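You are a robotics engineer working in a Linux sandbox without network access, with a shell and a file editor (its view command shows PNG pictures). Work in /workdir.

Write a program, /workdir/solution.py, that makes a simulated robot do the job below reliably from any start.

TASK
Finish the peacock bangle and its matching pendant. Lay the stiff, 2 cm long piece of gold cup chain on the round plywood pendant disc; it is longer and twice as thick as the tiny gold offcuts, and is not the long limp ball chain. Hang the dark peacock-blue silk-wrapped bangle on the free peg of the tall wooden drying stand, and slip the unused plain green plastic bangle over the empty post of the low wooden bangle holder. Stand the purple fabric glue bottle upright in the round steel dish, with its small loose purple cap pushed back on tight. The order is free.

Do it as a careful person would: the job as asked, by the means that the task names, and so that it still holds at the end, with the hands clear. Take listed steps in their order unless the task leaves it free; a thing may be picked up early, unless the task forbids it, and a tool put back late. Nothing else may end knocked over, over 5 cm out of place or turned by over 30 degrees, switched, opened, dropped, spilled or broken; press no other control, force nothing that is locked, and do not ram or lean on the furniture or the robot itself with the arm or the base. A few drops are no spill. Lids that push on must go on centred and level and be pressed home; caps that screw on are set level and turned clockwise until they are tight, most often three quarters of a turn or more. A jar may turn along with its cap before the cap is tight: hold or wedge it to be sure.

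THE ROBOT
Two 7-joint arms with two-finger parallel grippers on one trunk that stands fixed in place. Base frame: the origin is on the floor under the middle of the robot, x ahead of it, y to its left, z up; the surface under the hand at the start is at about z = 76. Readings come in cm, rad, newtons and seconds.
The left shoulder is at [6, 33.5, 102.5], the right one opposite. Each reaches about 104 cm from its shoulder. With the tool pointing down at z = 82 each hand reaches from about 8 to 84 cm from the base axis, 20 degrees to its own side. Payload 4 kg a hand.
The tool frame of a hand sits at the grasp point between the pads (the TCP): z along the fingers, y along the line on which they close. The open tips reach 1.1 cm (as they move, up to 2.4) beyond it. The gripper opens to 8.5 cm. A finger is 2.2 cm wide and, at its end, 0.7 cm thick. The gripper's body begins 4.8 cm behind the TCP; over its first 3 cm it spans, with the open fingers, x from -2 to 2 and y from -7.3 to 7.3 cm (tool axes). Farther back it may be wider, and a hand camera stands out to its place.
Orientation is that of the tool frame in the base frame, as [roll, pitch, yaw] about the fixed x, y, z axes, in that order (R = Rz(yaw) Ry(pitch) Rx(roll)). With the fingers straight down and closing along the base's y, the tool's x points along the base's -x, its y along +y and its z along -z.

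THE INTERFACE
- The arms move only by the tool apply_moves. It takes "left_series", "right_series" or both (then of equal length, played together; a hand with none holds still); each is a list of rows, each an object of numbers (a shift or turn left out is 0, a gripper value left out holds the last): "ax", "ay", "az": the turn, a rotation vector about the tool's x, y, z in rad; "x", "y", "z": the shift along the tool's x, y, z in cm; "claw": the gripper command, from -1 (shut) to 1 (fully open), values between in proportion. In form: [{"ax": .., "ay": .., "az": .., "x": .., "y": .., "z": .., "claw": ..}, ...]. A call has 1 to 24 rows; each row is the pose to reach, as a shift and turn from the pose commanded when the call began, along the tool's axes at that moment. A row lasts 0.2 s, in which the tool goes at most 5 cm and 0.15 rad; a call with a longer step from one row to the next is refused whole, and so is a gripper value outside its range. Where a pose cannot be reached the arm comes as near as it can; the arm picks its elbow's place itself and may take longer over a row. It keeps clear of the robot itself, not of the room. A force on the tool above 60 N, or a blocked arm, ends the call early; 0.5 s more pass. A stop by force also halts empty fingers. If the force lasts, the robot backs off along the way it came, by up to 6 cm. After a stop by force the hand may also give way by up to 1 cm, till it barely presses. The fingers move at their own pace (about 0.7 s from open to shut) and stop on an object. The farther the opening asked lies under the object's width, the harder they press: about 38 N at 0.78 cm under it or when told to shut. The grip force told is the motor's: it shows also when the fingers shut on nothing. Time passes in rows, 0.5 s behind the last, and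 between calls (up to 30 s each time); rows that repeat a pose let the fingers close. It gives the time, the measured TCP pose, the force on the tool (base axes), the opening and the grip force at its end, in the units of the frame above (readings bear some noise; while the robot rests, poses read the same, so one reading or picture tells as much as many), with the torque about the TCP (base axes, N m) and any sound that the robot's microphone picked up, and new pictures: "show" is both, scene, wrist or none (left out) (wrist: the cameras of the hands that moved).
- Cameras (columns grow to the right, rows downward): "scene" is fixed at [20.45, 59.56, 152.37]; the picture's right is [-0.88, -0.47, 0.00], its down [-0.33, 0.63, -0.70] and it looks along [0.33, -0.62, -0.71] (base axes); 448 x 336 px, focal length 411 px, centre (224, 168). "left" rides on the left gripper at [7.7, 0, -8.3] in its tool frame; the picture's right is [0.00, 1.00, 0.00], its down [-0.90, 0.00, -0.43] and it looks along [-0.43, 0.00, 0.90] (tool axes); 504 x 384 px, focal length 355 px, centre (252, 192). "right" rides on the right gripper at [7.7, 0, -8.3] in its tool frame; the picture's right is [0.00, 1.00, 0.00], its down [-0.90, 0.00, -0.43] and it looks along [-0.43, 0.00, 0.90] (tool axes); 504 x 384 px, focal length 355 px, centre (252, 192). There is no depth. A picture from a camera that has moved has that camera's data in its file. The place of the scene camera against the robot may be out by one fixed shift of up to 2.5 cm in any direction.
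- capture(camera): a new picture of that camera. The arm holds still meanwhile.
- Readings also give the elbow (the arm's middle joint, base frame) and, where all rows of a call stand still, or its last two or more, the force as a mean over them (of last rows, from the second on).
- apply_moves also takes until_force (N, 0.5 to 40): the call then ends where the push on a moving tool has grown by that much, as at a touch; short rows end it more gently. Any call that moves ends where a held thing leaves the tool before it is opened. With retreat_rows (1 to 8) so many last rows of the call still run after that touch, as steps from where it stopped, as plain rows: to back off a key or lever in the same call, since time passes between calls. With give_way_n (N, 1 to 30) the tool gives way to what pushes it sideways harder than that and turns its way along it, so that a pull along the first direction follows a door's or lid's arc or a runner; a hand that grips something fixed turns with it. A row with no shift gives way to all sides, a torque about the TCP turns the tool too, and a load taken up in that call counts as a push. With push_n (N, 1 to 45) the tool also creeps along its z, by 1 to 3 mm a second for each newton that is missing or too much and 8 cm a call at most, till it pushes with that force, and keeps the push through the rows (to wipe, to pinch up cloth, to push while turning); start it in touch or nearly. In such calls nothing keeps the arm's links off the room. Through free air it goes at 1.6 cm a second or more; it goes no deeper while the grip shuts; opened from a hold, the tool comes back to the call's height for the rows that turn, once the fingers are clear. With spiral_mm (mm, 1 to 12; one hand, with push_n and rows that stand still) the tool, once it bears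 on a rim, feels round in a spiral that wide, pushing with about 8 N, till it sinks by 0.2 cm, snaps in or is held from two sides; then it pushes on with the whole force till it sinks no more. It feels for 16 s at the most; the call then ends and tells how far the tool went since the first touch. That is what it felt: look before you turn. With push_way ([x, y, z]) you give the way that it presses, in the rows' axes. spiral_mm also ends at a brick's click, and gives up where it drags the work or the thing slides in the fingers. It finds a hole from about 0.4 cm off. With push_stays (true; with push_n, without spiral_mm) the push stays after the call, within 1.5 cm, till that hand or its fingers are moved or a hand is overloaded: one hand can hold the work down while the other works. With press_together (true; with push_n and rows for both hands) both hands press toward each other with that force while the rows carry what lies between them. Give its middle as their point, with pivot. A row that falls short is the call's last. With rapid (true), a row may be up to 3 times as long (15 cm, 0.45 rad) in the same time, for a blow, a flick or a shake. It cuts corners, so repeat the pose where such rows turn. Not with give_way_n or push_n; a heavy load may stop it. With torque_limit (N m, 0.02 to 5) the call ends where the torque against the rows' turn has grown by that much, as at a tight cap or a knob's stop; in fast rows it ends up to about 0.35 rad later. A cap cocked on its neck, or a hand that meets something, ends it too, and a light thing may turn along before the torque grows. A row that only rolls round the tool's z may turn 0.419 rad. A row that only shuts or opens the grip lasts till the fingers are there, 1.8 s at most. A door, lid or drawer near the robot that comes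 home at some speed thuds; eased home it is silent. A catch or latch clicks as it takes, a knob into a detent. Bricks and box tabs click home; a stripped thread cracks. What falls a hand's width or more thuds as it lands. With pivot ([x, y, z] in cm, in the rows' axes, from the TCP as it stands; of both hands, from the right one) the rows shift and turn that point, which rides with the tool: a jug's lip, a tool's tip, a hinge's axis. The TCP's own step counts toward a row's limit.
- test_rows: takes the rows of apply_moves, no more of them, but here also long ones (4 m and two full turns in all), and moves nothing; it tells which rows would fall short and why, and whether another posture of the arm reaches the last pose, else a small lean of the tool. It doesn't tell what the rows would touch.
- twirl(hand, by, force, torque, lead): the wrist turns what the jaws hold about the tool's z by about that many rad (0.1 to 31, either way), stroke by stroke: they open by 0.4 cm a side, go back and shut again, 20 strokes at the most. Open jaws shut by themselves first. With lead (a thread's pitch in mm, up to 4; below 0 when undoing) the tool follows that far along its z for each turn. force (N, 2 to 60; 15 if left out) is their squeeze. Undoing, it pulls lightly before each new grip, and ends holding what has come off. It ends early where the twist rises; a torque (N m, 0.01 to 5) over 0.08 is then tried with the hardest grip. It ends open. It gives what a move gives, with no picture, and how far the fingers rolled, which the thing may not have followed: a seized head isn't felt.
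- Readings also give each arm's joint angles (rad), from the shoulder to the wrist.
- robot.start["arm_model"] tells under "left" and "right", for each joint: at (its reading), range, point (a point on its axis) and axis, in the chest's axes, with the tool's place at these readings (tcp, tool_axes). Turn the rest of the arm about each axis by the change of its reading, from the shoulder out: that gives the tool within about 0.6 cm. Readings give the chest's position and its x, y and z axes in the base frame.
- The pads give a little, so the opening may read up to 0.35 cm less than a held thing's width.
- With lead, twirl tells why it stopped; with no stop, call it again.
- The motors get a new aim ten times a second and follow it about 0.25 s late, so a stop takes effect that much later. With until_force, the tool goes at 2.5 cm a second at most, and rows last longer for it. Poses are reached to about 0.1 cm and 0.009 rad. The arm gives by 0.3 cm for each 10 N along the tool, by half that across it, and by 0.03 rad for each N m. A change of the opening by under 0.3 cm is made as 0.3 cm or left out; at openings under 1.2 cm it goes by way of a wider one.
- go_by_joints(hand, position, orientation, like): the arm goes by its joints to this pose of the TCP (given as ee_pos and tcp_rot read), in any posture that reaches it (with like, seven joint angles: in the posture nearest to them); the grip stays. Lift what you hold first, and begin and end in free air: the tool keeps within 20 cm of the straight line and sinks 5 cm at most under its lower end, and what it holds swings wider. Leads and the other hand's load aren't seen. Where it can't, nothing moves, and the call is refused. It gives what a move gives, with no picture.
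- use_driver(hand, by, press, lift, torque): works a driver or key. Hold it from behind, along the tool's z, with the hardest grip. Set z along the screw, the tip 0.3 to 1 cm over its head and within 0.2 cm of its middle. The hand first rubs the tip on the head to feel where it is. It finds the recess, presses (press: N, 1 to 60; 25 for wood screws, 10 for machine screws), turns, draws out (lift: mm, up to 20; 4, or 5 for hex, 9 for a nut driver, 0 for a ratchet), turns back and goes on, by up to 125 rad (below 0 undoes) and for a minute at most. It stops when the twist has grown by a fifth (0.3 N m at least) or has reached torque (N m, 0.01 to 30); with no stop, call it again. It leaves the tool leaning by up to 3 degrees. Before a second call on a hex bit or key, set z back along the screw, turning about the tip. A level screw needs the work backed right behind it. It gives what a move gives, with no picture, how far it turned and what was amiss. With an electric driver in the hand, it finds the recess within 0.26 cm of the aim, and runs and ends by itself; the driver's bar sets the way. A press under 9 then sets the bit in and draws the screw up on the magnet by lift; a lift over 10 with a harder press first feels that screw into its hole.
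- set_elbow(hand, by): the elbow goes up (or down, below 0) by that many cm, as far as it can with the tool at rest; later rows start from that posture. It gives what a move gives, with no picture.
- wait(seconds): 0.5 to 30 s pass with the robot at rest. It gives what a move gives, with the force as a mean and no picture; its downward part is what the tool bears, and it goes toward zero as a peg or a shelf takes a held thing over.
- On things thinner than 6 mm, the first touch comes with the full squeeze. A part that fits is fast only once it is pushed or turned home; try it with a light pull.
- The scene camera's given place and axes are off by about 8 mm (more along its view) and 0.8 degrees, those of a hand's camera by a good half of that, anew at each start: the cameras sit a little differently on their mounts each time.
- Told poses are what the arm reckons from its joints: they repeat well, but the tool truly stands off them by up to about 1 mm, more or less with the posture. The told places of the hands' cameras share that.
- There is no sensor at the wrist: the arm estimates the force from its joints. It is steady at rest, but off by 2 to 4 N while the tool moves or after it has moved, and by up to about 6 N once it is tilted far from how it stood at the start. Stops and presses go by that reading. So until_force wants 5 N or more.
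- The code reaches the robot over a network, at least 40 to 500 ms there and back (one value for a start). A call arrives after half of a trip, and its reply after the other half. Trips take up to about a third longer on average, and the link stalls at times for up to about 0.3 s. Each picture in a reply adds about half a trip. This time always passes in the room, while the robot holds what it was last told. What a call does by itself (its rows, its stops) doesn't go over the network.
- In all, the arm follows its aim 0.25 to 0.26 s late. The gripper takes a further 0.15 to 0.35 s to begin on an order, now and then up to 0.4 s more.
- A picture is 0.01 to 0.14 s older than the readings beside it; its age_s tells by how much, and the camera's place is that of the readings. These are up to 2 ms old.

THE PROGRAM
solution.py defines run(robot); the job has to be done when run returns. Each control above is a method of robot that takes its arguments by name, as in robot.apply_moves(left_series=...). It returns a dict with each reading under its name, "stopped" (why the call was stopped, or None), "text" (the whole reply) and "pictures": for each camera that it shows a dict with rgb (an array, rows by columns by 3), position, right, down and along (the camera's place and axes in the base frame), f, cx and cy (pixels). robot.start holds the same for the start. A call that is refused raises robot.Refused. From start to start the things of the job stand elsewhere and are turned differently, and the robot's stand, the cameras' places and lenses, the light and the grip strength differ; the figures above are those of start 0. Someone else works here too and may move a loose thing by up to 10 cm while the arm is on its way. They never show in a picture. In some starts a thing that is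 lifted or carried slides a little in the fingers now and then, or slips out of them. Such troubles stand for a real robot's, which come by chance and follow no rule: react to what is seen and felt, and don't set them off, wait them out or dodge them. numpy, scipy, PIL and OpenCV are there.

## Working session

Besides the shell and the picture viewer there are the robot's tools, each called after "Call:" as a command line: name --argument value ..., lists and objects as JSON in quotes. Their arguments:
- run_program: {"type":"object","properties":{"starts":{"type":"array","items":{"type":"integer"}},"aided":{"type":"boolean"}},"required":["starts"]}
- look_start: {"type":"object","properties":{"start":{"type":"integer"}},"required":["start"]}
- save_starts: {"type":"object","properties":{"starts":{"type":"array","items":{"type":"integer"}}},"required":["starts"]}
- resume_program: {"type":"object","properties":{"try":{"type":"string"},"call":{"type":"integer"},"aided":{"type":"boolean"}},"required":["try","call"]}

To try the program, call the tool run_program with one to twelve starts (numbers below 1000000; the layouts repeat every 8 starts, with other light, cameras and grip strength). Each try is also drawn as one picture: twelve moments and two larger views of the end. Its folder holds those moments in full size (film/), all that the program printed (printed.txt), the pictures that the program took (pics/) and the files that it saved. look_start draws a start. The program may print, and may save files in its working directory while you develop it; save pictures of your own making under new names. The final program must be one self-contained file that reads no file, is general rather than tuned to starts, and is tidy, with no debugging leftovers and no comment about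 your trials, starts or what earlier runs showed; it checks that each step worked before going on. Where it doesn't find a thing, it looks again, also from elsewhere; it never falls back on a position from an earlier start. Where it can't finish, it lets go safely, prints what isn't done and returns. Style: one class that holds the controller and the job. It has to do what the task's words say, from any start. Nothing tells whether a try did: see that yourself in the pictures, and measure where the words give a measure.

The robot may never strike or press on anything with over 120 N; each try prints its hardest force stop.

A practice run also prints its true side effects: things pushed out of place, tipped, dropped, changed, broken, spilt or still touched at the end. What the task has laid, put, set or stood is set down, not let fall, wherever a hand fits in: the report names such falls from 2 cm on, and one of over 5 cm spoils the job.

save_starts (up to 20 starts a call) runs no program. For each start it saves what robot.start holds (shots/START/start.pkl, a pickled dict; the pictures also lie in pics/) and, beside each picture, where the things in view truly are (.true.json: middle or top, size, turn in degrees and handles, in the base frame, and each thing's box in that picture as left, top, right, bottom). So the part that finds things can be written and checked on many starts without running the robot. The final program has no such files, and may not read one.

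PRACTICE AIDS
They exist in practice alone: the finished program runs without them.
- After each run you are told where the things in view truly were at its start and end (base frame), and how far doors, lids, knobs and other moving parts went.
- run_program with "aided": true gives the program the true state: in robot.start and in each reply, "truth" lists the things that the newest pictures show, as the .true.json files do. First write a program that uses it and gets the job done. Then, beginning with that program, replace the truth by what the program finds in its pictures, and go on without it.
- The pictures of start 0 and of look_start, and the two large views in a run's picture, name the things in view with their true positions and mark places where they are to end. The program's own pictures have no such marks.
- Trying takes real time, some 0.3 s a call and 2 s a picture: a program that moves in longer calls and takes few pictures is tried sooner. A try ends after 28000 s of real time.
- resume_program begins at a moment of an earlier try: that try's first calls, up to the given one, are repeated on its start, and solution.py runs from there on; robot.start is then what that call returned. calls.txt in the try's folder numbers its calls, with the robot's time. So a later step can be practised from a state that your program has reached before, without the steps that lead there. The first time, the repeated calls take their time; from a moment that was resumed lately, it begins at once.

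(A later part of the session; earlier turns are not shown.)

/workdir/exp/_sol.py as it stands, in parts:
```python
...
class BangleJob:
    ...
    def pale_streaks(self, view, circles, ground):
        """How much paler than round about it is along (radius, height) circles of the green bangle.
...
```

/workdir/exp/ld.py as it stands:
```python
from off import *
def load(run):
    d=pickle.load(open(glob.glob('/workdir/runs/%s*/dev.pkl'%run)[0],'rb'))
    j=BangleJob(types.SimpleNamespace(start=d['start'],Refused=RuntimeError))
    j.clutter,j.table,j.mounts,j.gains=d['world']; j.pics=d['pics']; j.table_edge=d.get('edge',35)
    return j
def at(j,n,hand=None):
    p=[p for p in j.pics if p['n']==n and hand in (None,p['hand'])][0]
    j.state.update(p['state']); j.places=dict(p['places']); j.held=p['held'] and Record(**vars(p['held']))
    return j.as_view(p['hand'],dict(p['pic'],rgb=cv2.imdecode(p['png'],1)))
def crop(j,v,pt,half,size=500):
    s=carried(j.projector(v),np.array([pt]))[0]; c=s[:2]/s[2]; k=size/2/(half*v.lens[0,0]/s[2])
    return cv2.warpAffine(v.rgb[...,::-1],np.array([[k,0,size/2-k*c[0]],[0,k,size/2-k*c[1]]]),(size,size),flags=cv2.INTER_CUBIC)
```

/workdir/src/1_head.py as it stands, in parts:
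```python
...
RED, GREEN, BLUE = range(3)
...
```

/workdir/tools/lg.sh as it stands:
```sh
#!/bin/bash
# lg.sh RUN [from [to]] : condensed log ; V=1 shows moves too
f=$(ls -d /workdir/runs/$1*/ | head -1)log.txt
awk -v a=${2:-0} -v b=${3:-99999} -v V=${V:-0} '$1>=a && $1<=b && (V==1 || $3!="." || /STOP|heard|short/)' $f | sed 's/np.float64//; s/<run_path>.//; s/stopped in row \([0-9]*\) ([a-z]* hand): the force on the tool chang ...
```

Call:
run_program --starts '[78,79,80,81,82,83,84,85]' --aided true

```text
start 78: the program ran to its end; ended at 96 s after 46 calls; force stops 0; side effects: none; picture: runs/067_start78/film.png
truly, at the start (base frame, cm): gold cup chain middle [48.1, -6.2, 76.2], turned -139.0 degrees; plywood pendant disc middle [53.5, 7.3, 76.1], turned -8.0 degrees; peacock silk bangle middle [80.1, 9.2, 76.6], turned -90.0 degrees; drying peg top [55.0, -35.5, 92.7], turned -90.0 degrees; plastic bangle middle [78.5, -10.4, 76.6], turned -90.0 degrees; front bangle post top [52.4, 26.0, 77.4], turned -90.0 degrees; fabric glue bottle middle [73.2, -4.7, 77.9], turned 94.0 degrees; steel dish middle [92.3, -22.5, 77.6], turned -47.0 degrees; beaded silk bangle middle [53.2, -24.5, 89.7], turned -90.0 degrees; beaded silk bangle middle [55.6, -24.5, 89.7], turned -90.0 degrees; beaded silk bangle middle [58.0, -24.5, 89.7], turned -90.0 degrees; drying stand middle [56.0, -30.0, 84.7], turned -90.0 degrees; plastic bangle middle [61.5, 26.1, 82.9], turned -18.0 degrees; plastic bangle middle [61.7, 25.8, 81.7], turned -36.0 degrees; glue cap middle [57.0, -4.0, 77.5], turned -90.0 degrees; plastic bangle middle [61.6, 26.0, 80.5], turned -54.0 degrees
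truly, at the end (base frame, cm): gold cup chain middle [48.1, -6.2, 76.2], turned -139.0 degrees; plywood pendant disc middle [53.5, 7.3, 76.1], turned -8.0 degrees; peacock silk bangle middle [80.1, 9.2, 76.6], turned -90.0 degrees; drying peg top [55.0, -35.5, 92.7], turned -90.0 degrees; plastic bangle middle [85.2, -18.5, 76.6], turned -94.0 degrees; front bangle post top [52.4, 26.0, 77.4], turned -90.0 degrees; fabric glue bottle middle [73.4, 2.2, 77.9], turned 91.0 degrees; steel dish middle [92.3, -22.5, 77.6], turned -47.0 degrees; thread wisp middle [73.6, -10.5, 76.0]; thread scrap middle [82.9, -9.2, 76.0]; silk thread spool middle [85.3, -7.0, 77.4], turned 166.0 degrees; silver thread end middle [84.2, 0.4, 76.0]; teal thread end middle [88.7, -8.7, 76.1]; gold ball chain middle [77.3, 5.1, 76.1]; silk thread spool middle [89.0, -4.9, 77.4], turned 165.0 degrees; tweezers middle [73.5, -24.4, 76.4], turned -2.0 degrees
truly, parts that move: tweezer leg turns from 0 (shut) to 5 (open) degrees: -0 at the start, -0 to -0 on the way, -0 at the end
green: a thread had to be laid aside first

start 79: the program ran to its end; ended at 134 s after 60 calls; force stops 0; side effects: none; picture: runs/067_start79/film.png
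truly, at the start (base frame, cm): gold cup chain middle [40.8, 18.7, 76.2], turned -19.0 degrees; plywood pendant disc middle [32.8, 7.4, 76.1], turned 166.0 degrees; peacock silk bangle middle [70.1, 14.2, 76.6], turned -90.0 degrees; drying peg top [45.0, -30.5, 92.7], turned -90.0 degrees; plastic bangle middle [68.6, -5.4, 76.6], turned -90.0 degrees; front bangle post top [42.4, 31.0, 77.4], turned -90.0 degrees; fabric glue bottle middle [63.2, 0.3, 77.9], turned 94.0 degrees; steel dish middle [85.5, -13.6, 77.6], turned -102.0 degrees; beaded silk bangle middle [43.2, -19.5, 89.7], turned -90.0 degrees; beaded silk bangle middle [45.6, -19.5, 89.7], turned -90.0 degrees; beaded silk bangle middle [48.0, -19.5, 89.7], turned -90.0 degrees; drying stand middle [46.0, -25.0, 84.7], turned -90.0 degrees; plastic bangle middle [51.5, 31.1, 82.9], turned -18.0 degrees; plastic bangle middle [51.7, 30.9, 81.7], turned -36.0 degrees; plastic bangle middle [51.6, 31.1, 80.5], turned -54.0 degrees; plastic bangle middle [51.4, 30.8, 79.3], turned -72.0 degrees
truly, at the end (base frame, cm): gold cup chain middle [40.8, 18.7, 76.2], turned -19.0 degrees; plywood pendant disc middle [32.8, 7.4, 76.1], turned 166.0 degrees; peacock silk bangle middle [70.1, 14.2, 76.6], turned -90.0 degrees; drying peg top [45.0, -30.5, 92.7], turned -90.0 degrees; plastic bangle middle [74.5, -13.4, 76.6], turned -90.0 degrees; front bangle post top [42.4, 31.0, 77.4], turned -90.0 degrees; fabric glue bottle middle [63.2, 7.3, 77.9], turned 94.0 degrees; steel dish middle [85.5, -13.6, 77.6], turned -102.0 degrees; thread wisp middle [63.5, -2.2, 76.1]; thread scrap middle [72.8, -4.1, 76.0]; silk thread spool middle [75.3, -2.0, 77.4], turned 166.0 degrees; silver thread end middle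 [74.2, 5.3, 76.0]; gold ball chain middle [67.3, 10.1, 76.1]; tweezers middle [63.5, -19.4, 76.4], turned -2.0 degrees; teal thread end middle [78.7, -3.7, 76.1]; silk thread spool middle [79.0, 0.1, 77.4], turned 165.0 degrees
truly, parts that move: tweezer leg turns from 0 (shut) to 5 (open) degrees: -0 at the start, -0 to -0 on the way, -0 at the end
green: a thread had to be laid aside first
green: a thread had to be laid aside first

start 80: the program ran to its end; ended at 106 s after 47 calls; force stops 0; side effects: none; picture: runs/067_start80/film.png
truly, at the start (base frame, cm): gold cup chain middle [38.6, -6.3, 76.2], turned -48.0 degrees; plywood pendant disc middle [38.7, 14.1, 76.1], turned 116.0 degrees; peacock silk bangle middle [75.1, 9.2, 76.6], turned -90.0 degrees; drying peg top [50.0, -35.5, 92.7], turned -90.0 degrees; plastic bangle middle [73.5, -10.4, 76.6], turned -90.0 degrees; front bangle post top [47.4, 26.0, 77.4], turned -90.0 degrees; fabric glue bottle middle [68.2, -4.7, 77.9], turned 94.0 degrees; steel dish middle [91.0, -20.3, 77.6], turned 58.0 degrees; beaded silk bangle middle [48.2, -24.5, 89.7], turned -90.0 degrees; beaded silk bangle middle [50.6, -24.5, 89.7], turned -90.0 degrees; beaded silk bangle middle [53.0, -24.5, 89.7], turned -90.0 degrees; drying stand middle [51.0, -30.0, 84.7], turned -90.0 degrees; plastic bangle middle [56.5, 26.1, 82.9], turned -18.0 degrees; tweezer leg middle [67.3, -25.0, 76.4], turned to -0.0 degrees (shut 0.0, open 5.0); tweezers middle [68.5, -24.4, 76.4], turned -2.0 degrees; plastic bangle middle [56.7, 25.8, 81.7], turned -36.0 degrees
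truly, at the end (base frame, cm): gold cup chain middle [38.6, -6.3, 76.2], turned -48.0 degrees; plywood pendant disc middle [38.7, 14.1, 76.1], turned 116.0 degrees; peacock silk bangle middle [75.1, 9.2, 76.6], turned -90.0 degrees; drying peg top [50.0, -35.5, 92.7], turned -90.0 degrees; plastic bangle middle [79.6, -18.4, 76.6], turned -90.0 degrees; front bangle post top [47.4, 26.0, 77.4], turned -90.0 degrees; fabric glue bottle middle [68.3, 1.8, 77.9], turned 93.0 degrees; steel dish middle [91.0, -20.3, 77.6], turned 58.0 degrees; thread wisp middle [68.7, -5.1, 76.1]; thread scrap middle [77.8, -9.2, 76.0]; silk thread spool middle [80.3, -7.0, 77.4], turned 166.0 degrees; silver thread end middle [79.2, 0.3, 76.0]; gold ball chain middle [72.3, 5.1, 76.1]; tweezers middle [68.5, -24.4, 76.4], turned -2.0 degrees; teal thread end middle [83.7, -8.7, 76.1]; silk thread spool middle [84.0, -4.9, 77.4], turned 165.0 degrees
truly, parts that move: tweezer leg turns from 0 (shut) to 5 (open) degrees: -0 at the start, -0 to -0 on the way, -0 at the end
green: a thread had to be laid aside first

start 81: the program ran to its end; ended at 274 s after 123 calls; force stops 0; side effects: none; picture: runs/067_start81/film.png
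truly, at the start (base frame, cm): gold cup chain middle [68.7, 22.1, 76.2], turned 163.0 degrees; plywood pendant disc middle [45.3, 21.4, 76.1], turned -78.0 degrees; peacock silk bangle middle [75.1, 19.2, 76.6], turned -90.0 degrees; drying peg top [50.0, -25.5, 92.7], turned -90.0 degrees; plastic bangle middle [73.6, -0.4, 76.6], turned -90.0 degrees; front bangle post top [47.4, 36.0, 77.4], turned -90.0 degrees; fabric glue bottle middle [68.2, 5.3, 77.9], turned 94.0 degrees; steel dish middle [87.7, -12.9, 77.6], turned 57.0 degrees; beaded silk bangle middle [48.2, -14.5, 89.7], turned -90.0 degrees; beaded silk bangle middle [50.6, -14.5, 89.7], turned -90.0 degrees; beaded silk bangle middle [53.0, -14.5, 89.7], turned -90.0 degrees; plastic bangle middle [56.5, 36.1, 82.9], turned -18.0 degrees; plastic bangle middle [56.7, 35.9, 81.7], turned -36.0 degrees; drying stand middle [51.0, -20.0, 84.7], turned -90.0 degrees; plastic bangle middle [56.6, 36.1, 80.5], turned -54.0 degrees; plastic bangle middle [56.4, 35.8, 79.3], turned -72.0 degrees
truly, at the end (base frame, cm): peacock silk bangle middle [75.1, 19.2, 76.6], turned -90.0 degrees; drying peg top [50.0, -25.5, 92.7], turned -90.0 degrees; plastic bangle middle [82.7, -16.0, 78.3], turned -17.0 degrees; front bangle post top [47.4, 36.0, 77.4], turned -90.0 degrees; fabric glue bottle middle [68.2, 11.8, 77.9], turned 94.0 degrees; steel dish middle [87.3, -11.3, 77.6], turned 71.0 degrees; thread wisp middle [71.3, -0.3, 76.0]; thread scrap middle [77.8, 0.9, 76.0]; tweezers middle [68.5, -14.4, 76.4], turned -2.0 degrees; tweezer leg middle [67.3, -14.9, 76.4], turned to -0.0 degrees (shut 0.0, open 5.0); silk thread spool middle [80.3, 3.0, 77.4], turned 166.0 degrees; teal thread end middle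 [83.7, 1.3, 76.1]; silk thread spool middle [84.0, 5.1, 77.4], turned 165.0 degrees; red stone strip middle [72.2, -22.8, 76.5], turned -81.0 degrees; oval stone middle [70.6, -23.0, 76.5], turned -57.0 degrees; white stone strip middle [69.0, -23.0, 76.5], turned 59.0 degrees
truly, parts that move: tweezer leg turns from 0 (shut) to 5 (open) degrees: -0 at the start, -0 to -0 on the way, -0 at the end
green: a thread had to be laid aside first
green: a thread had to be laid aside first
green: a thread had to be laid aside first
green: it is not where it was
green: a thread had to be laid aside first

start 82: the program ran to its end; ended at 201 s after 91 calls; force stops 0; side effects: none; picture: runs/067_start82/film.png
truly, at the start (base frame, cm): gold cup chain middle [47.8, -2.8, 76.2], turned 99.0 degrees; plywood pendant disc middle [45.4, 12.5, 76.1], turned -112.0 degrees; peacock silk bangle middle [80.1, 14.2, 76.6], turned -90.0 degrees; drying peg top [55.0, -30.5, 92.7], turned -90.0 degrees; plastic bangle middle [78.6, -5.4, 76.6], turned -90.0 degrees; front bangle post top [52.4, 31.0, 77.4], turned -90.0 degrees; fabric glue bottle middle [73.2, 0.3, 77.9], turned 94.0 degrees; steel dish middle [96.0, -11.2, 77.6], turned 163.0 degrees; beaded silk bangle middle [53.2, -19.5, 89.7], turned -90.0 degrees; beaded silk bangle middle [55.6, -19.5, 89.7], turned -90.0 degrees; plastic bangle middle [61.5, 31.1, 82.9], turned -18.0 degrees; beaded silk bangle middle [58.0, -19.5, 89.7], turned -90.0 degrees; plastic bangle middle [61.7, 30.9, 81.7], turned -36.0 degrees; plastic bangle middle [61.6, 31.1, 80.5], turned -54.0 degrees; plastic bangle middle [61.4, 30.8, 79.3], turned -72.0 degrees; bangle holder middle [57.0, 31.0,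 80.6], turned -90.0 degrees
truly, at the end (base frame, cm): gold cup chain middle [47.8, -2.8, 76.2], turned 99.0 degrees; plywood pendant disc middle [45.4, 12.5, 76.1], turned -112.0 degrees; peacock silk bangle middle [80.1, 14.2, 76.6], turned -90.0 degrees; drying peg top [55.0, -30.5, 92.7], turned -90.0 degrees; plastic bangle middle [84.7, -13.3, 76.6], turned -90.0 degrees; front bangle post top [52.4, 31.0, 77.4], turned -90.0 degrees; fabric glue bottle middle [73.3, 7.3, 77.9], turned 94.0 degrees; steel dish middle [96.0, -11.2, 77.6], turned 163.0 degrees; thread wisp middle [77.6, -5.4, 76.0]; thread scrap middle [82.8, -4.1, 76.0]; silk thread spool middle [85.3, -2.0, 77.4], turned 166.0 degrees; silver thread end middle [84.2, 5.3, 76.0]; gold ball chain middle [77.3, 10.1, 76.1]; teal thread end middle [88.7, -3.7, 76.1]; tweezers middle [73.5, -19.4, 76.4], turned -2.0 degrees; silk thread spool middle [89.0, 0.1, 77.4], turned 165.0 degrees
truly, parts that move: tweezer leg turns from 0 (shut) to 5 (open) degrees: -0 at the start, -0 to -0 on the way, -0 at the end
green: a thread had to be laid aside first
green: a thread had to be laid aside first
green: a thread had to be laid aside first
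green: a thread had to be laid aside first

start 83: the program ran to its end; ended at 142 s after 59 calls; force stops 0; side effects: none; picture: runs/067_start83/film.png
truly, at the start (base frame, cm): gold cup chain middle [36.8, 11.5, 76.2], turned 170.0 degrees; plywood pendant disc middle [47.7, 13.9, 76.1], turned 152.0 degrees; peacock silk bangle middle [75.1, 14.2, 76.6], turned -90.0 degrees; drying peg top [50.0, -30.5, 92.7], turned -90.0 degrees; plastic bangle middle [73.5, -5.4, 76.6], turned -90.0 degrees; front bangle post top [47.4, 31.0, 77.4], turned -90.0 degrees; fabric glue bottle middle [68.2, 0.3, 77.9], turned 94.0 degrees; steel dish middle [91.4, -18.2, 77.6], turned 161.0 degrees; beaded silk bangle middle [50.6, -19.5, 89.7], turned -90.0 degrees; beaded silk bangle middle [48.2, -19.5, 89.7], turned -90.0 degrees; beaded silk bangle middle [53.0, -19.5, 89.7], turned -90.0 degrees; drying stand middle [51.0, -25.0, 84.7], turned -90.0 degrees; plastic bangle middle [56.5, 31.1, 82.9], turned -18.0 degrees; plastic bangle middle [56.7, 30.8, 81.7], turned -36.0 degrees; glue cap middle [52.0, 1.0, 77.5], turned -90.0 degrees; plastic bangle middle [56.6, 31.0, 80.5], turned -54.0 degrees
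truly, at the end (base frame, cm): gold cup chain middle [36.8, 11.5, 76.2], turned 170.0 degrees; plywood pendant disc middle [47.7, 13.9, 76.1], turned 152.0 degrees; peacock silk bangle middle [75.1, 14.2, 76.6], turned -90.0 degrees; plastic bangle middle [79.5, -13.3, 76.6], turned -91.0 degrees; front bangle post top [47.4, 31.0, 77.4], turned -90.0 degrees; fabric glue bottle middle [68.2, 6.7, 77.9], turned 93.0 degrees; steel dish middle [91.4, -18.2, 77.6], turned 161.0 degrees; thread wisp middle [68.3, -2.1, 76.0]; thread scrap middle [77.8, -4.2, 76.0]; silk thread spool middle [80.3, -2.0, 77.4], turned 166.0 degrees; silver thread end middle [79.2, 5.3, 76.0]; gold ball chain middle [72.3, 10.1, 76.1]; tweezers middle [68.5, -19.4, 76.4], turned -2.0 degrees; teal thread end middle [83.7, -3.7, 76.1]; silk thread spool middle [84.0, 0.1, 77.4], turned 165.0 degrees; tweezer leg middle [67.3, -20.0, 76.4], turned to -0.0 degrees (shut 0.0, open 5.0)
truly, parts that move: tweezer leg turns from 0 (shut) to 5 (open) degrees: -0 at the start, -0 to -0 on the way, -0 at the end
green: a thread had to be laid aside first
green: a thread had to be laid aside first

start 84: the program crashed; ended at 110 s after 44 calls; force stops 0; side effects: bangle green is still touched; bangle green does not stay where it was left; picture: runs/067_start84/film.png
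truly, at the start (base frame, cm): gold cup chain middle [66.4, 5.7, 76.2], turned 51.0 degrees; plywood pendant disc middle [42.3, 8.9, 76.1], turned -38.0 degrees; peacock silk bangle middle [70.1, 14.2, 76.6], turned -90.0 degrees; drying peg top [45.0, -30.5, 92.7], turned -90.0 degrees; plastic bangle middle [68.5, -5.4, 76.6], turned -90.0 degrees; front bangle post top [42.4, 31.0, 77.4], turned -90.0 degrees; fabric glue bottle middle [63.2, 0.3, 77.9], turned 94.0 degrees; steel dish middle [81.4, -12.5, 77.6], turned -84.0 degrees; beaded silk bangle middle [48.0, -19.5, 89.7], turned -90.0 degrees; beaded silk bangle middle [45.6, -19.5, 89.7], turned -90.0 degrees; beaded silk bangle middle [43.2, -19.5, 89.7], turned -90.0 degrees; plastic bangle middle [51.5, 31.1, 82.9], turned -18.0 degrees; plastic bangle middle [51.7, 30.8, 81.7], turned -36.0 degrees; plastic bangle middle [51.6, 31.0, 80.5], turned -54.0 degrees; drying stand middle [46.0, -25.0, 84.7], turned -90.0 degrees; plastic bangle middle [51.4, 30.8, 79.3], turned -72.0 degrees
truly, at the end (base frame, cm): gold cup chain middle [66.4, 5.6, 76.2], turned 51.0 degrees; plywood pendant disc middle [42.3, 8.9, 76.1], turned -38.0 degrees; peacock silk bangle middle [70.1, 14.2, 76.6], turned -90.0 degrees; drying peg top [45.0, -30.5, 92.7], turned -90.0 degrees; plastic bangle middle [74.7, -13.5, 78.3], turned -94.0 degrees; front bangle post top [42.4, 31.0, 77.4], turned -90.0 degrees; fabric glue bottle middle [63.2, 7.3, 77.9], turned 94.0 degrees; steel dish middle [81.7, -12.6, 77.7], turned -85.0 degrees; teal thread end middle [78.7, -3.7, 76.1]; silk thread spool middle [75.3, -2.0, 77.4], turned 166.0 degrees; silk thread spool middle [79.0, 0.1, 77.4], turned 165.0 degrees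; stone tray middle [63.5, -32.5, 76.7], turned -90.0 degrees; gold ball chain middle [67.3, 10.1, 76.1]; pearl bead chain middle [62.9, 12.4, 76.1]; drying stand middle [46.0, -25.0, 84.7], turned -90.0 degrees; glue cap middle [47.0, 1.0, 77.5], turned -90.0 degrees
truly, parts that move: tweezer leg turns from 0 (shut) to 5 (open) degrees: -0 at the start, -0 to -0 on the way, -0 at the end
green: a thread had to be laid aside first
Traceback (most recent call last):
  File "solution.py", line 1865, in run
    j.move(h, [shifted(T, [6, -8, 3])]); j.move(h, [shifted(T, [6, -8, -2.7])]); j.release()
                                         ~~~~~~^^^^^^^^^^^^^^^^^^^^^^^^^^^^^^^^
  File "solution.py", line 1121, in move
    raise Setback(f'the {hand} hand fell short')
<run_path>.Setback: the right hand fell short

start 85: the program ran to its end; ended at 186 s after 87 calls; force stops 0; side effects: none; picture: runs/067_start85/film.png
truly, at the start (base frame, cm): plywood pendant disc middle [50.1, 22.2, 76.1], turned -3.0 degrees; peacock silk bangle middle [80.1, 19.2, 76.6], turned -90.0 degrees; drying peg top [55.0, -25.5, 92.7], turned -90.0 degrees; plastic bangle middle [78.6, -0.4, 76.6], turned -90.0 degrees; front bangle post top [52.4, 36.0, 77.4], turned -90.0 degrees; fabric glue bottle middle [73.2, 5.3, 77.9], turned 94.0 degrees; steel dish middle [93.2, -8.5, 77.6], turned -83.0 degrees; beaded silk bangle middle [53.2, -14.5, 89.7], turned -90.0 degrees; beaded silk bangle middle [55.6, -14.5, 89.7], turned -90.0 degrees; beaded silk bangle middle [58.0, -14.5, 89.7], turned -90.0 degrees; plastic bangle middle [61.5, 36.1, 82.9], turned -18.0 degrees; plastic bangle middle [61.7, 35.9, 81.7], turned -36.0 degrees; drying stand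 middle [56.0, -20.0, 84.7], turned -90.0 degrees; plastic bangle middle [61.6, 36.1, 80.5], turned -54.0 degrees; plastic bangle middle [61.4, 35.8, 79.3], turned -72.0 degrees; bangle holder middle [57.0, 36.0, 80.6], turned -90.0 degrees
truly, at the end (base frame, cm): plywood pendant disc middle [50.1, 22.2, 76.1], turned -3.0 degrees; peacock silk bangle middle [80.1, 19.2, 76.6], turned -90.0 degrees; drying peg top [55.0, -25.5, 92.7], turned -90.0 degrees; plastic bangle middle [85.1, -8.5, 76.6], turned -88.0 degrees; front bangle post top [52.4, 36.0, 77.4], turned -90.0 degrees; fabric glue bottle middle [73.2, 11.5, 77.9], turned 93.0 degrees; steel dish middle [93.3, -8.5, 77.6], turned -83.0 degrees; thread wisp middle [72.0, -1.4, 76.1]; thread scrap middle [82.8, 0.9, 76.0]; silk thread spool middle [85.3, 3.0, 77.4], turned 166.0 degrees; silver thread end middle [84.2, 10.3, 76.0]; gold ball chain middle [77.3, 15.1, 76.1]; teal thread end middle [88.7, 1.3, 76.1]; silk thread spool middle [89.0, 5.1, 77.4], turned 165.0 degrees; tweezers middle [73.5, -14.4, 76.4], turned -2.0 degrees; tweezer leg middle [72.3, -14.9, 76.4], turned to -0.0 degrees (shut 0.0, open 5.0)
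truly, parts that move: tweezer leg turns from 0 (shut) to 5 (open) degrees: -0 at the start, -0 to -0 on the way, -0 at the end
green: a thread had to be laid aside first
green: a thread had to be laid aside first
green: a thread had to be laid aside first
green: a thread had to be laid aside first
```

```bash
cd /workdir; python3 -c "
import cv2,numpy as np
r=[cv2.imread('view/p%d.png'%s) for s in range(78,86)]
cv2.imwrite('view/a.png',np.vstack(r[:4]));cv2.imwrite('view/b.png',np.vstack(r[4:]))"; for s in 78 79 80 81 82 83 84 85; do echo "-- $s $(V=1 W=110 tools/lg.sh 067_start$s | grep "until_force': 5" | awk '{print $4,$8,$9,$10,$11,$12}' | tr '\n' '|')"; done
```

```text
-- 78 r [74.37 -7.77 78.85] hd16 t9|
-- 79 r [63.83 -4.61 78.59] hd129 t0|r [64.64 -2.49 78.58] hd160 t0|
-- 80 r [69.84 -7.53 78.53] hd116 t0|
-- 81 r [68.78 0.35 78.72] hd23 t3|r [68.73 -0.37 78.66] hd28 t3|l [69.63 2.51 78.67] hd-25 t3|r [78.29 -13.02 78.85] hd20 t12|
-- 82 r [74.42 -2.68 78.91] hd23 t12|r [73.6 -4.62 78.86] hd22 t9|r [74.35 -2.59 78.85] hd21 t12|r [73.54 -4.77 78.84] hd19 t9|
-- 83 r [68.78 -4.73 78.42] hd-99 t0|r [69.47 -2.8 78.49] hd22 t3|
-- 84 r [64.82 -2.6 78.59] hd132 t0|
-- 85 r [74.23 2.3 78.8] hd24 t15|r [73.74 0.75 78.74] hd25 t12|r [73.73 -0.59 78.64] hd23 t12|r [74.17 -1.53 78.62] hd24 t12|
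```

View /workdir/view/a.png

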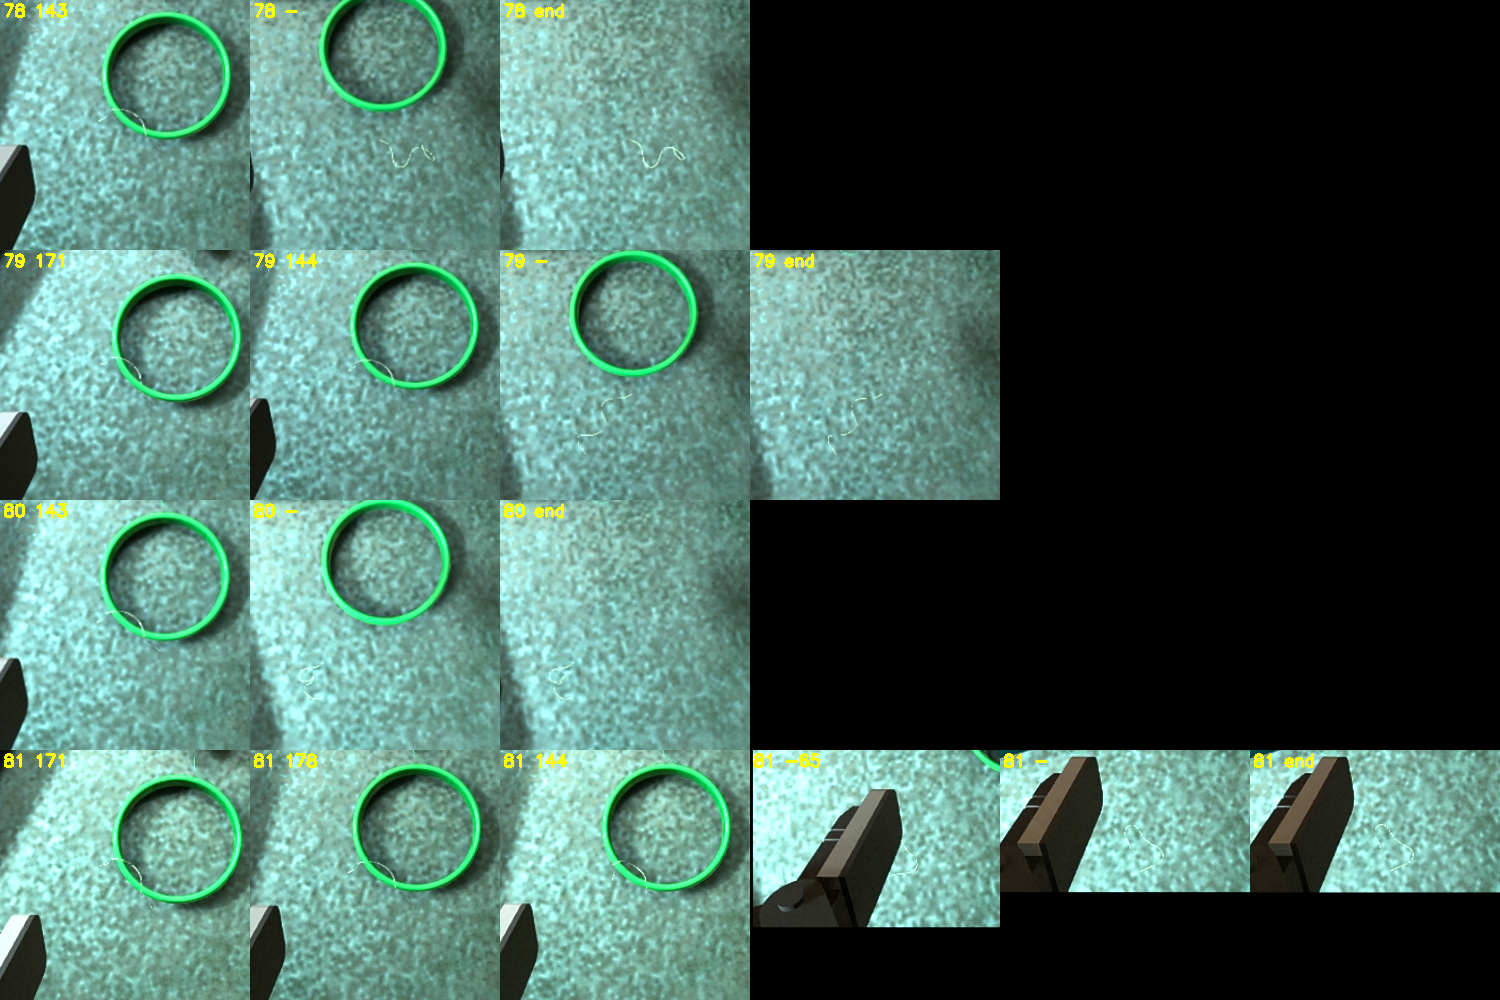

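View /workdir/view/b.png

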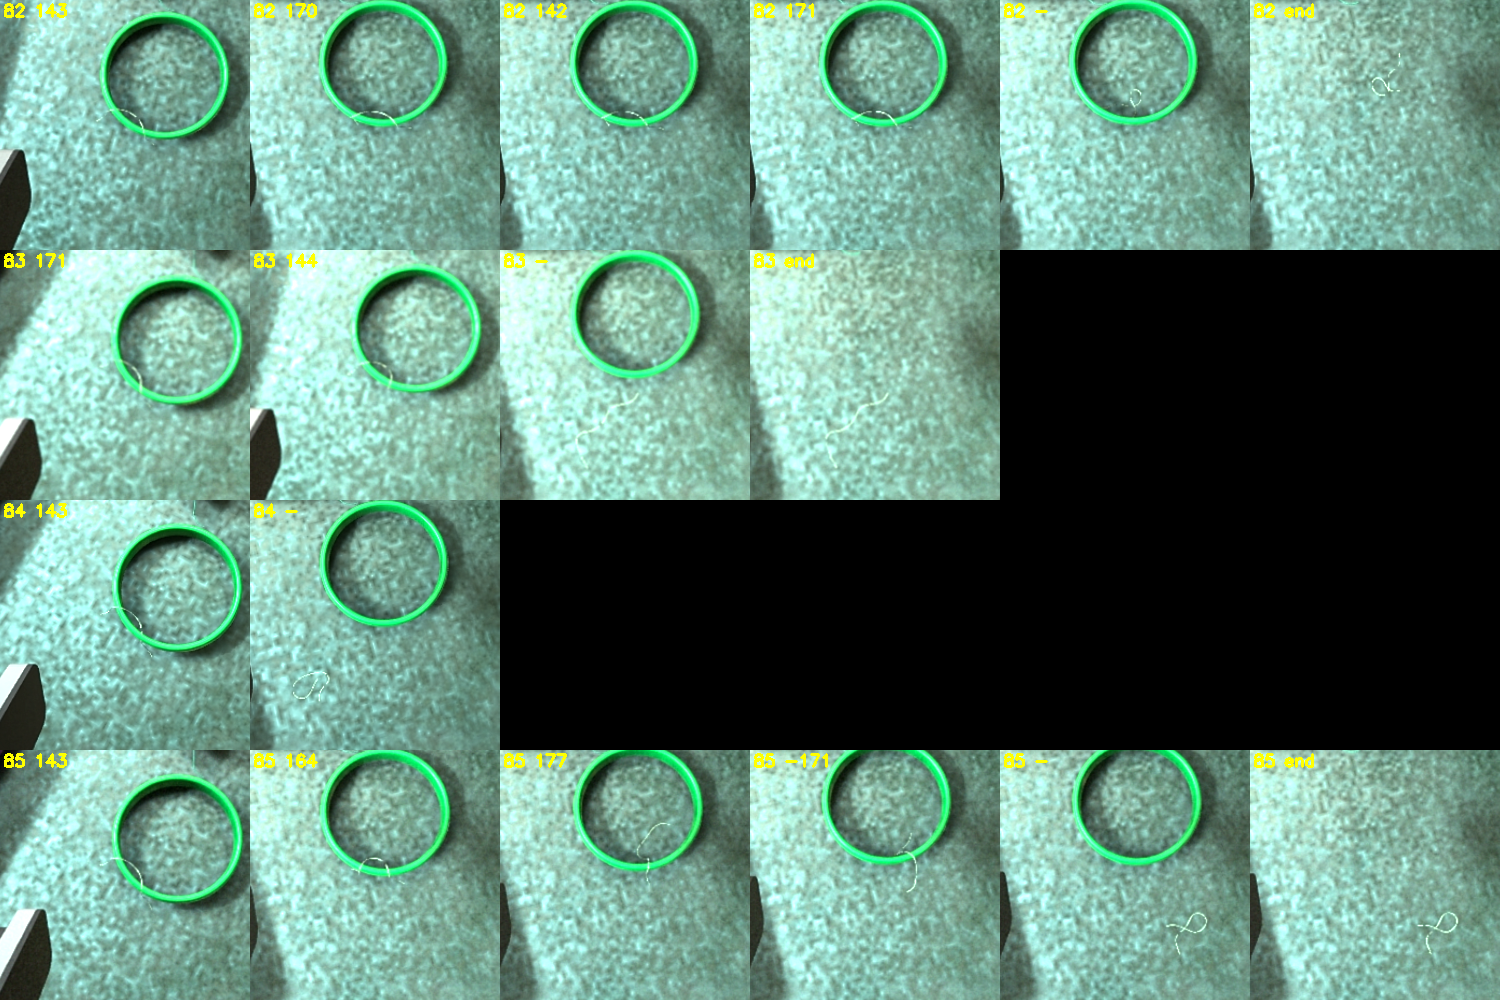

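```bash
cd /workdir; V=1 W=170 tools/lg.sh 067_start81 | awk '/pluck_thread/{c++} c==3' | head -40 | grep -v "FIT \(cap\|pea\|sta\|hol\|dis\|cha\|bot\)"; grep -h -o '"thread wisp"[^}]*}' runs/067_start8[01]/pics/*.json | head
```

```text
 48 116 == pluck_thread 
 50 121 . r 21 [56.91 -37.81 111.98] hd-6 t24 w8.28 g0.2 F [2 0 1] q [-0.1 0.2 -0. 1.5 0. 1. -0.1] e144 
 51 124 . r 10 [50.14 -59.99 112.18] hd-31 t20 w8.28 g0.1 F [1 2 0] q [-0.4 0.2 0.2 1.4 -0.1 1.2 0.1] e143 
 52 126 . l 1 [49.99 59.99 112.01] hd31 t20 w2.52 g0.0 F [1 0 0] q [-0.5 0.2 0. 1.4 -0. 1.1 0.] e143 
 54 131 . l 21 [63.9 7.25 109.01] hd-15 t4 w2.52 g0.0 F [1 0 0] q [0.4 0.9 -0.3 0.4 0.2 1.8 0.1] e130 
 55 132 . l 3 [63.39 5.46 108.01] hd-30 t3 w2.52 g0.1 F [-1 -1 0] q [0.4 0.9 -0.3 0.4 0.2 1.8 0.1] e129 
 56 135 . l 10 [69.64 2.5 82.59] hd-24 t3 w2.52 g0.1 F [0 -2 -1] q [0.4 1.2 -0.3 0.6 0.2 1.3 0.1] e120 
 57 139 . l 16 {'until_force': 5} [69.63 2.51 78.67] hd-25 t3 w2.52 g0.0 F [0 0 0] q [0.4 1.2 -0.3 0.7 0.2 1.2 0.1] e118 
 58 140 . l 1 [69.63 2.51 78.68] hd-25 t3 w0.00 g27.7 F [0 0 0] q [0.4 1.2 -0.3 0.7 0.2 1.2 0.1] e118 
 59 143 . l 13 [66.77 4.52 78.87] hd-29 t3 w0.00 g27.4 F [-1 -2 0] q [0.3 1.1 -0.3 0.9 0.3 1.1 0.1] e122 
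 60 144 . l 1 [66.77 4.51 78.89] hd-29 t3 w2.48 g0.1 F [0 -2 0] q [0.3 1.1 -0.3 0.9 0.3 1.1 0.1] e122 
 60 144 SETBACK green a thread had to be laid aside first
 62 148 . l 6 [68.01 3.67 84.6] hd-29 t3 w2.48 g0.1 F [-1 0 0] q [0.3 1.1 -0.3 0.8 0.3 1.3 0.1] e123 
 62 148 PLAN green ('right', (0.9))
 62 148 == pick green
 64 159 . l 21 [56.15 40.14 112.] hd27 t13 w2.48 g0.1 F [0 -1 2] q [-0.2 0.3 -0.2 1.3 0.1 1.3 -0.1] e143 
 65 162 . l 9 [49.87 59.99 111.95] hd29 t20 w2.48 g0.0 F [0 0 -1] q [-0.6 0.2 0. 1.4 -0. 1.1 0.1] e143 
 66 162 . r 1 [50.07 -60.01 112.17] hd-31 t20 w8.28 g0.1 F [1 1 -1] q [-0.4 0.2 0.2 1.4 -0.1 1.2 0.1] e143 
 68 168 . r 21 [66.7 -4.52 112.22] hd-16 t33 w8.28 g0.0 F [2 0 -1] q [0.6 0.6 -0.1 0.9 0.5 1.3 -1.] e137 
 69 169 . r 4 [68.31 1.07 112.1] hd-15 t35 w8.28 g0.0 F [3 1 2] q [0.7 0.7 -0.1 0.7 0.6 1.3 -1.] e134 
 70 172 . r 10 [68.37 1.09 85.5] hd-15 t35 w8.28 g0.0 F [2 2 2] q [0.7 0.9 0.1 1.2 0.7 0.7 -1.4] e128 
 71 172 FIT green [73.53 0.01 76.6] ax [0. 0. 1.] d [0. 0.35 0.] 0deg m0.00 v1.00 c0.00
 71 172 SETBACK green it is not where it was
 72 174 == look_round 
 74 178 . r 21 [57.48 -35.09 111.97] hd-22 t26 w8.28 g0.1 F [3 1 0] q [0.1 0.2 -0. 1.5 0.2 1. -0.6] e144 
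 75 181 . r 11 [50.04 -59.95 112.07] hd-30 t20 w8.28 g0.0 F [2 1 0] q [-0.4 0.2 0.2 1.4 -0.1 1.1 0.1] e144 
 76 183 . l 1 [49.91 59.97 111.94] hd29 t20 w8.47 g0.0 F [2 0 0] q [-0.6 0.2 0. 1.4 -0. 1.1 0.1] e143 
 78 189 . l 21 [66.75 20.75 111.78] hd-69 t32 w8.47 g0.1 F [0 0 0] q [-0.3 0.6 -0.5 0.9 -0.2 1.4 0.9] e137 
 79 191 . l 6 [70.05 12.77 112.04] hd-75 t40 w8.47 g0.1 F [-1 0 0] q [-0.2 0.8 -0.6 0.8 -0.2 1.3 1.1] e133 
 80 193 . l 5 [70.03 12.74 104.34] hd-76 t40 w8.47 g0.1 F [0 1 1] q [-0.2 0.8 -0.6 1. -0.2 1.1 1.3] e132 
 83 198 . l 21 [61.69 -1.71 104.34] hd7 t35 w8.47 g0.0 F [0 0 1] q [0.9 0.6 0.3 1.3 0.3 0.9 -0.9] e138 
 84 200 . l 5 [60.5 -3.86 104.41] hd15 t40 w8.47 g0.0 F [1 -2 -1] q [1.1 0.6 0.4 1.2 0.4 1. -1.2] e136 
 87 204 . l 15 [69.73 1.95 107.54] hd-31 t20 w8.47 g0.0 F [-1 -1 1] q [0.4 0.8 -0. 0.7 -0. 1.4 0.1] e133 
```

```bash
cd /workdir/exp; cat > q13.py <<'E'
from ld import *
import itertools
D=pickle.load(open('/tmp/hover.pkl','rb')); j=load('060_start72'); j.held=None
D=[d for d in D if d[1]==0 and d[0][-2:] not in ('61','77') and d[0][:3]!='054']
radii=np.arange(3.6,4.55,0.1); hs=np.arange(-0.6,0.41,0.2)
T=[]
for run,r,n,v,P,m,t in D:
    j.mounts=m; j.places={'green':P}
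    top=np.median(maximum_filter1d(j.pale_streaks(v,np.linspace((3.15,0.56),(3.35,0.42),3),BLUE),5,mode='wrap'),axis=0)
    S=j.pale_streaks(v,list(itertools.product(radii,hs)),BLUE).reshape(len(radii),len(hs),-1)
    T.append((run,top,S))
print('L/max',np.percentile([t[90:101].max()/t.max() for _,t,_ in T],[0,3,10]))
res=[]
for r0,r1 in itertools.combinations(range(len(radii)),2):
  for h0,h1 in itertools.combinations_with_replacement(range(len(hs)),2):
    for w in (9,13,17):
      if r1-r0<2: continue
      d=[];dn=[]
      for run,top,S in T:
        rr=np.arange(r0,r1+1); hh=np.round(np.linspace(h1,h0,len(rr))).astype(int)
        L=maximum_filter1d(S[rr,hh],w,mode='wrap').mean(0)
        x=L[93:98].max()-L[112:118].max(); d.append(x)
        if run[:3]=='066': dn.append(x)
      d=np.array(d); res.append((d.mean()/d.std(),(d<0).sum(),round(min(dn),3),radii[r0].round(1),radii[r1].round(1),hs[h1].round(1),hs[h0].round(1),w))
for r in sorted(res,reverse=True)[:12]: print(*np.round(r,2))
E
python3 q13.py
```

```text
L/max [0.42 0.55 0.78]
1.95 3.0 -0.0 4.1 4.5 0.2 -0.2 17.0
1.89 3.0 -0.0 4.1 4.5 0.4 -0.4 17.0
1.88 3.0 -0.0 4.1 4.5 0.0 -0.2 17.0
1.82 3.0 -0.0 4.1 4.5 0.4 -0.2 17.0
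1.81 2.0 -0.0 4.1 4.5 0.2 -0.4 17.0
1.79 3.0 0.0 4.1 4.5 0.0 0.0 17.0
1.78 3.0 -0.0 4.1 4.5 0.4 0.4 17.0
1.78 4.0 0.0 4.1 4.5 0.2 0.0 17.0
1.71 2.0 -0.0 4.0 4.5 0.4 0.4 17.0
1.7 2.0 -0.01 4.1 4.5 0.4 -0.6 17.0
1.7 2.0 0.0 4.1 4.3 0.0 -0.6 17.0
1.7 2.0 0.0 4.1 4.3 0.0 -0.6 13.0
```

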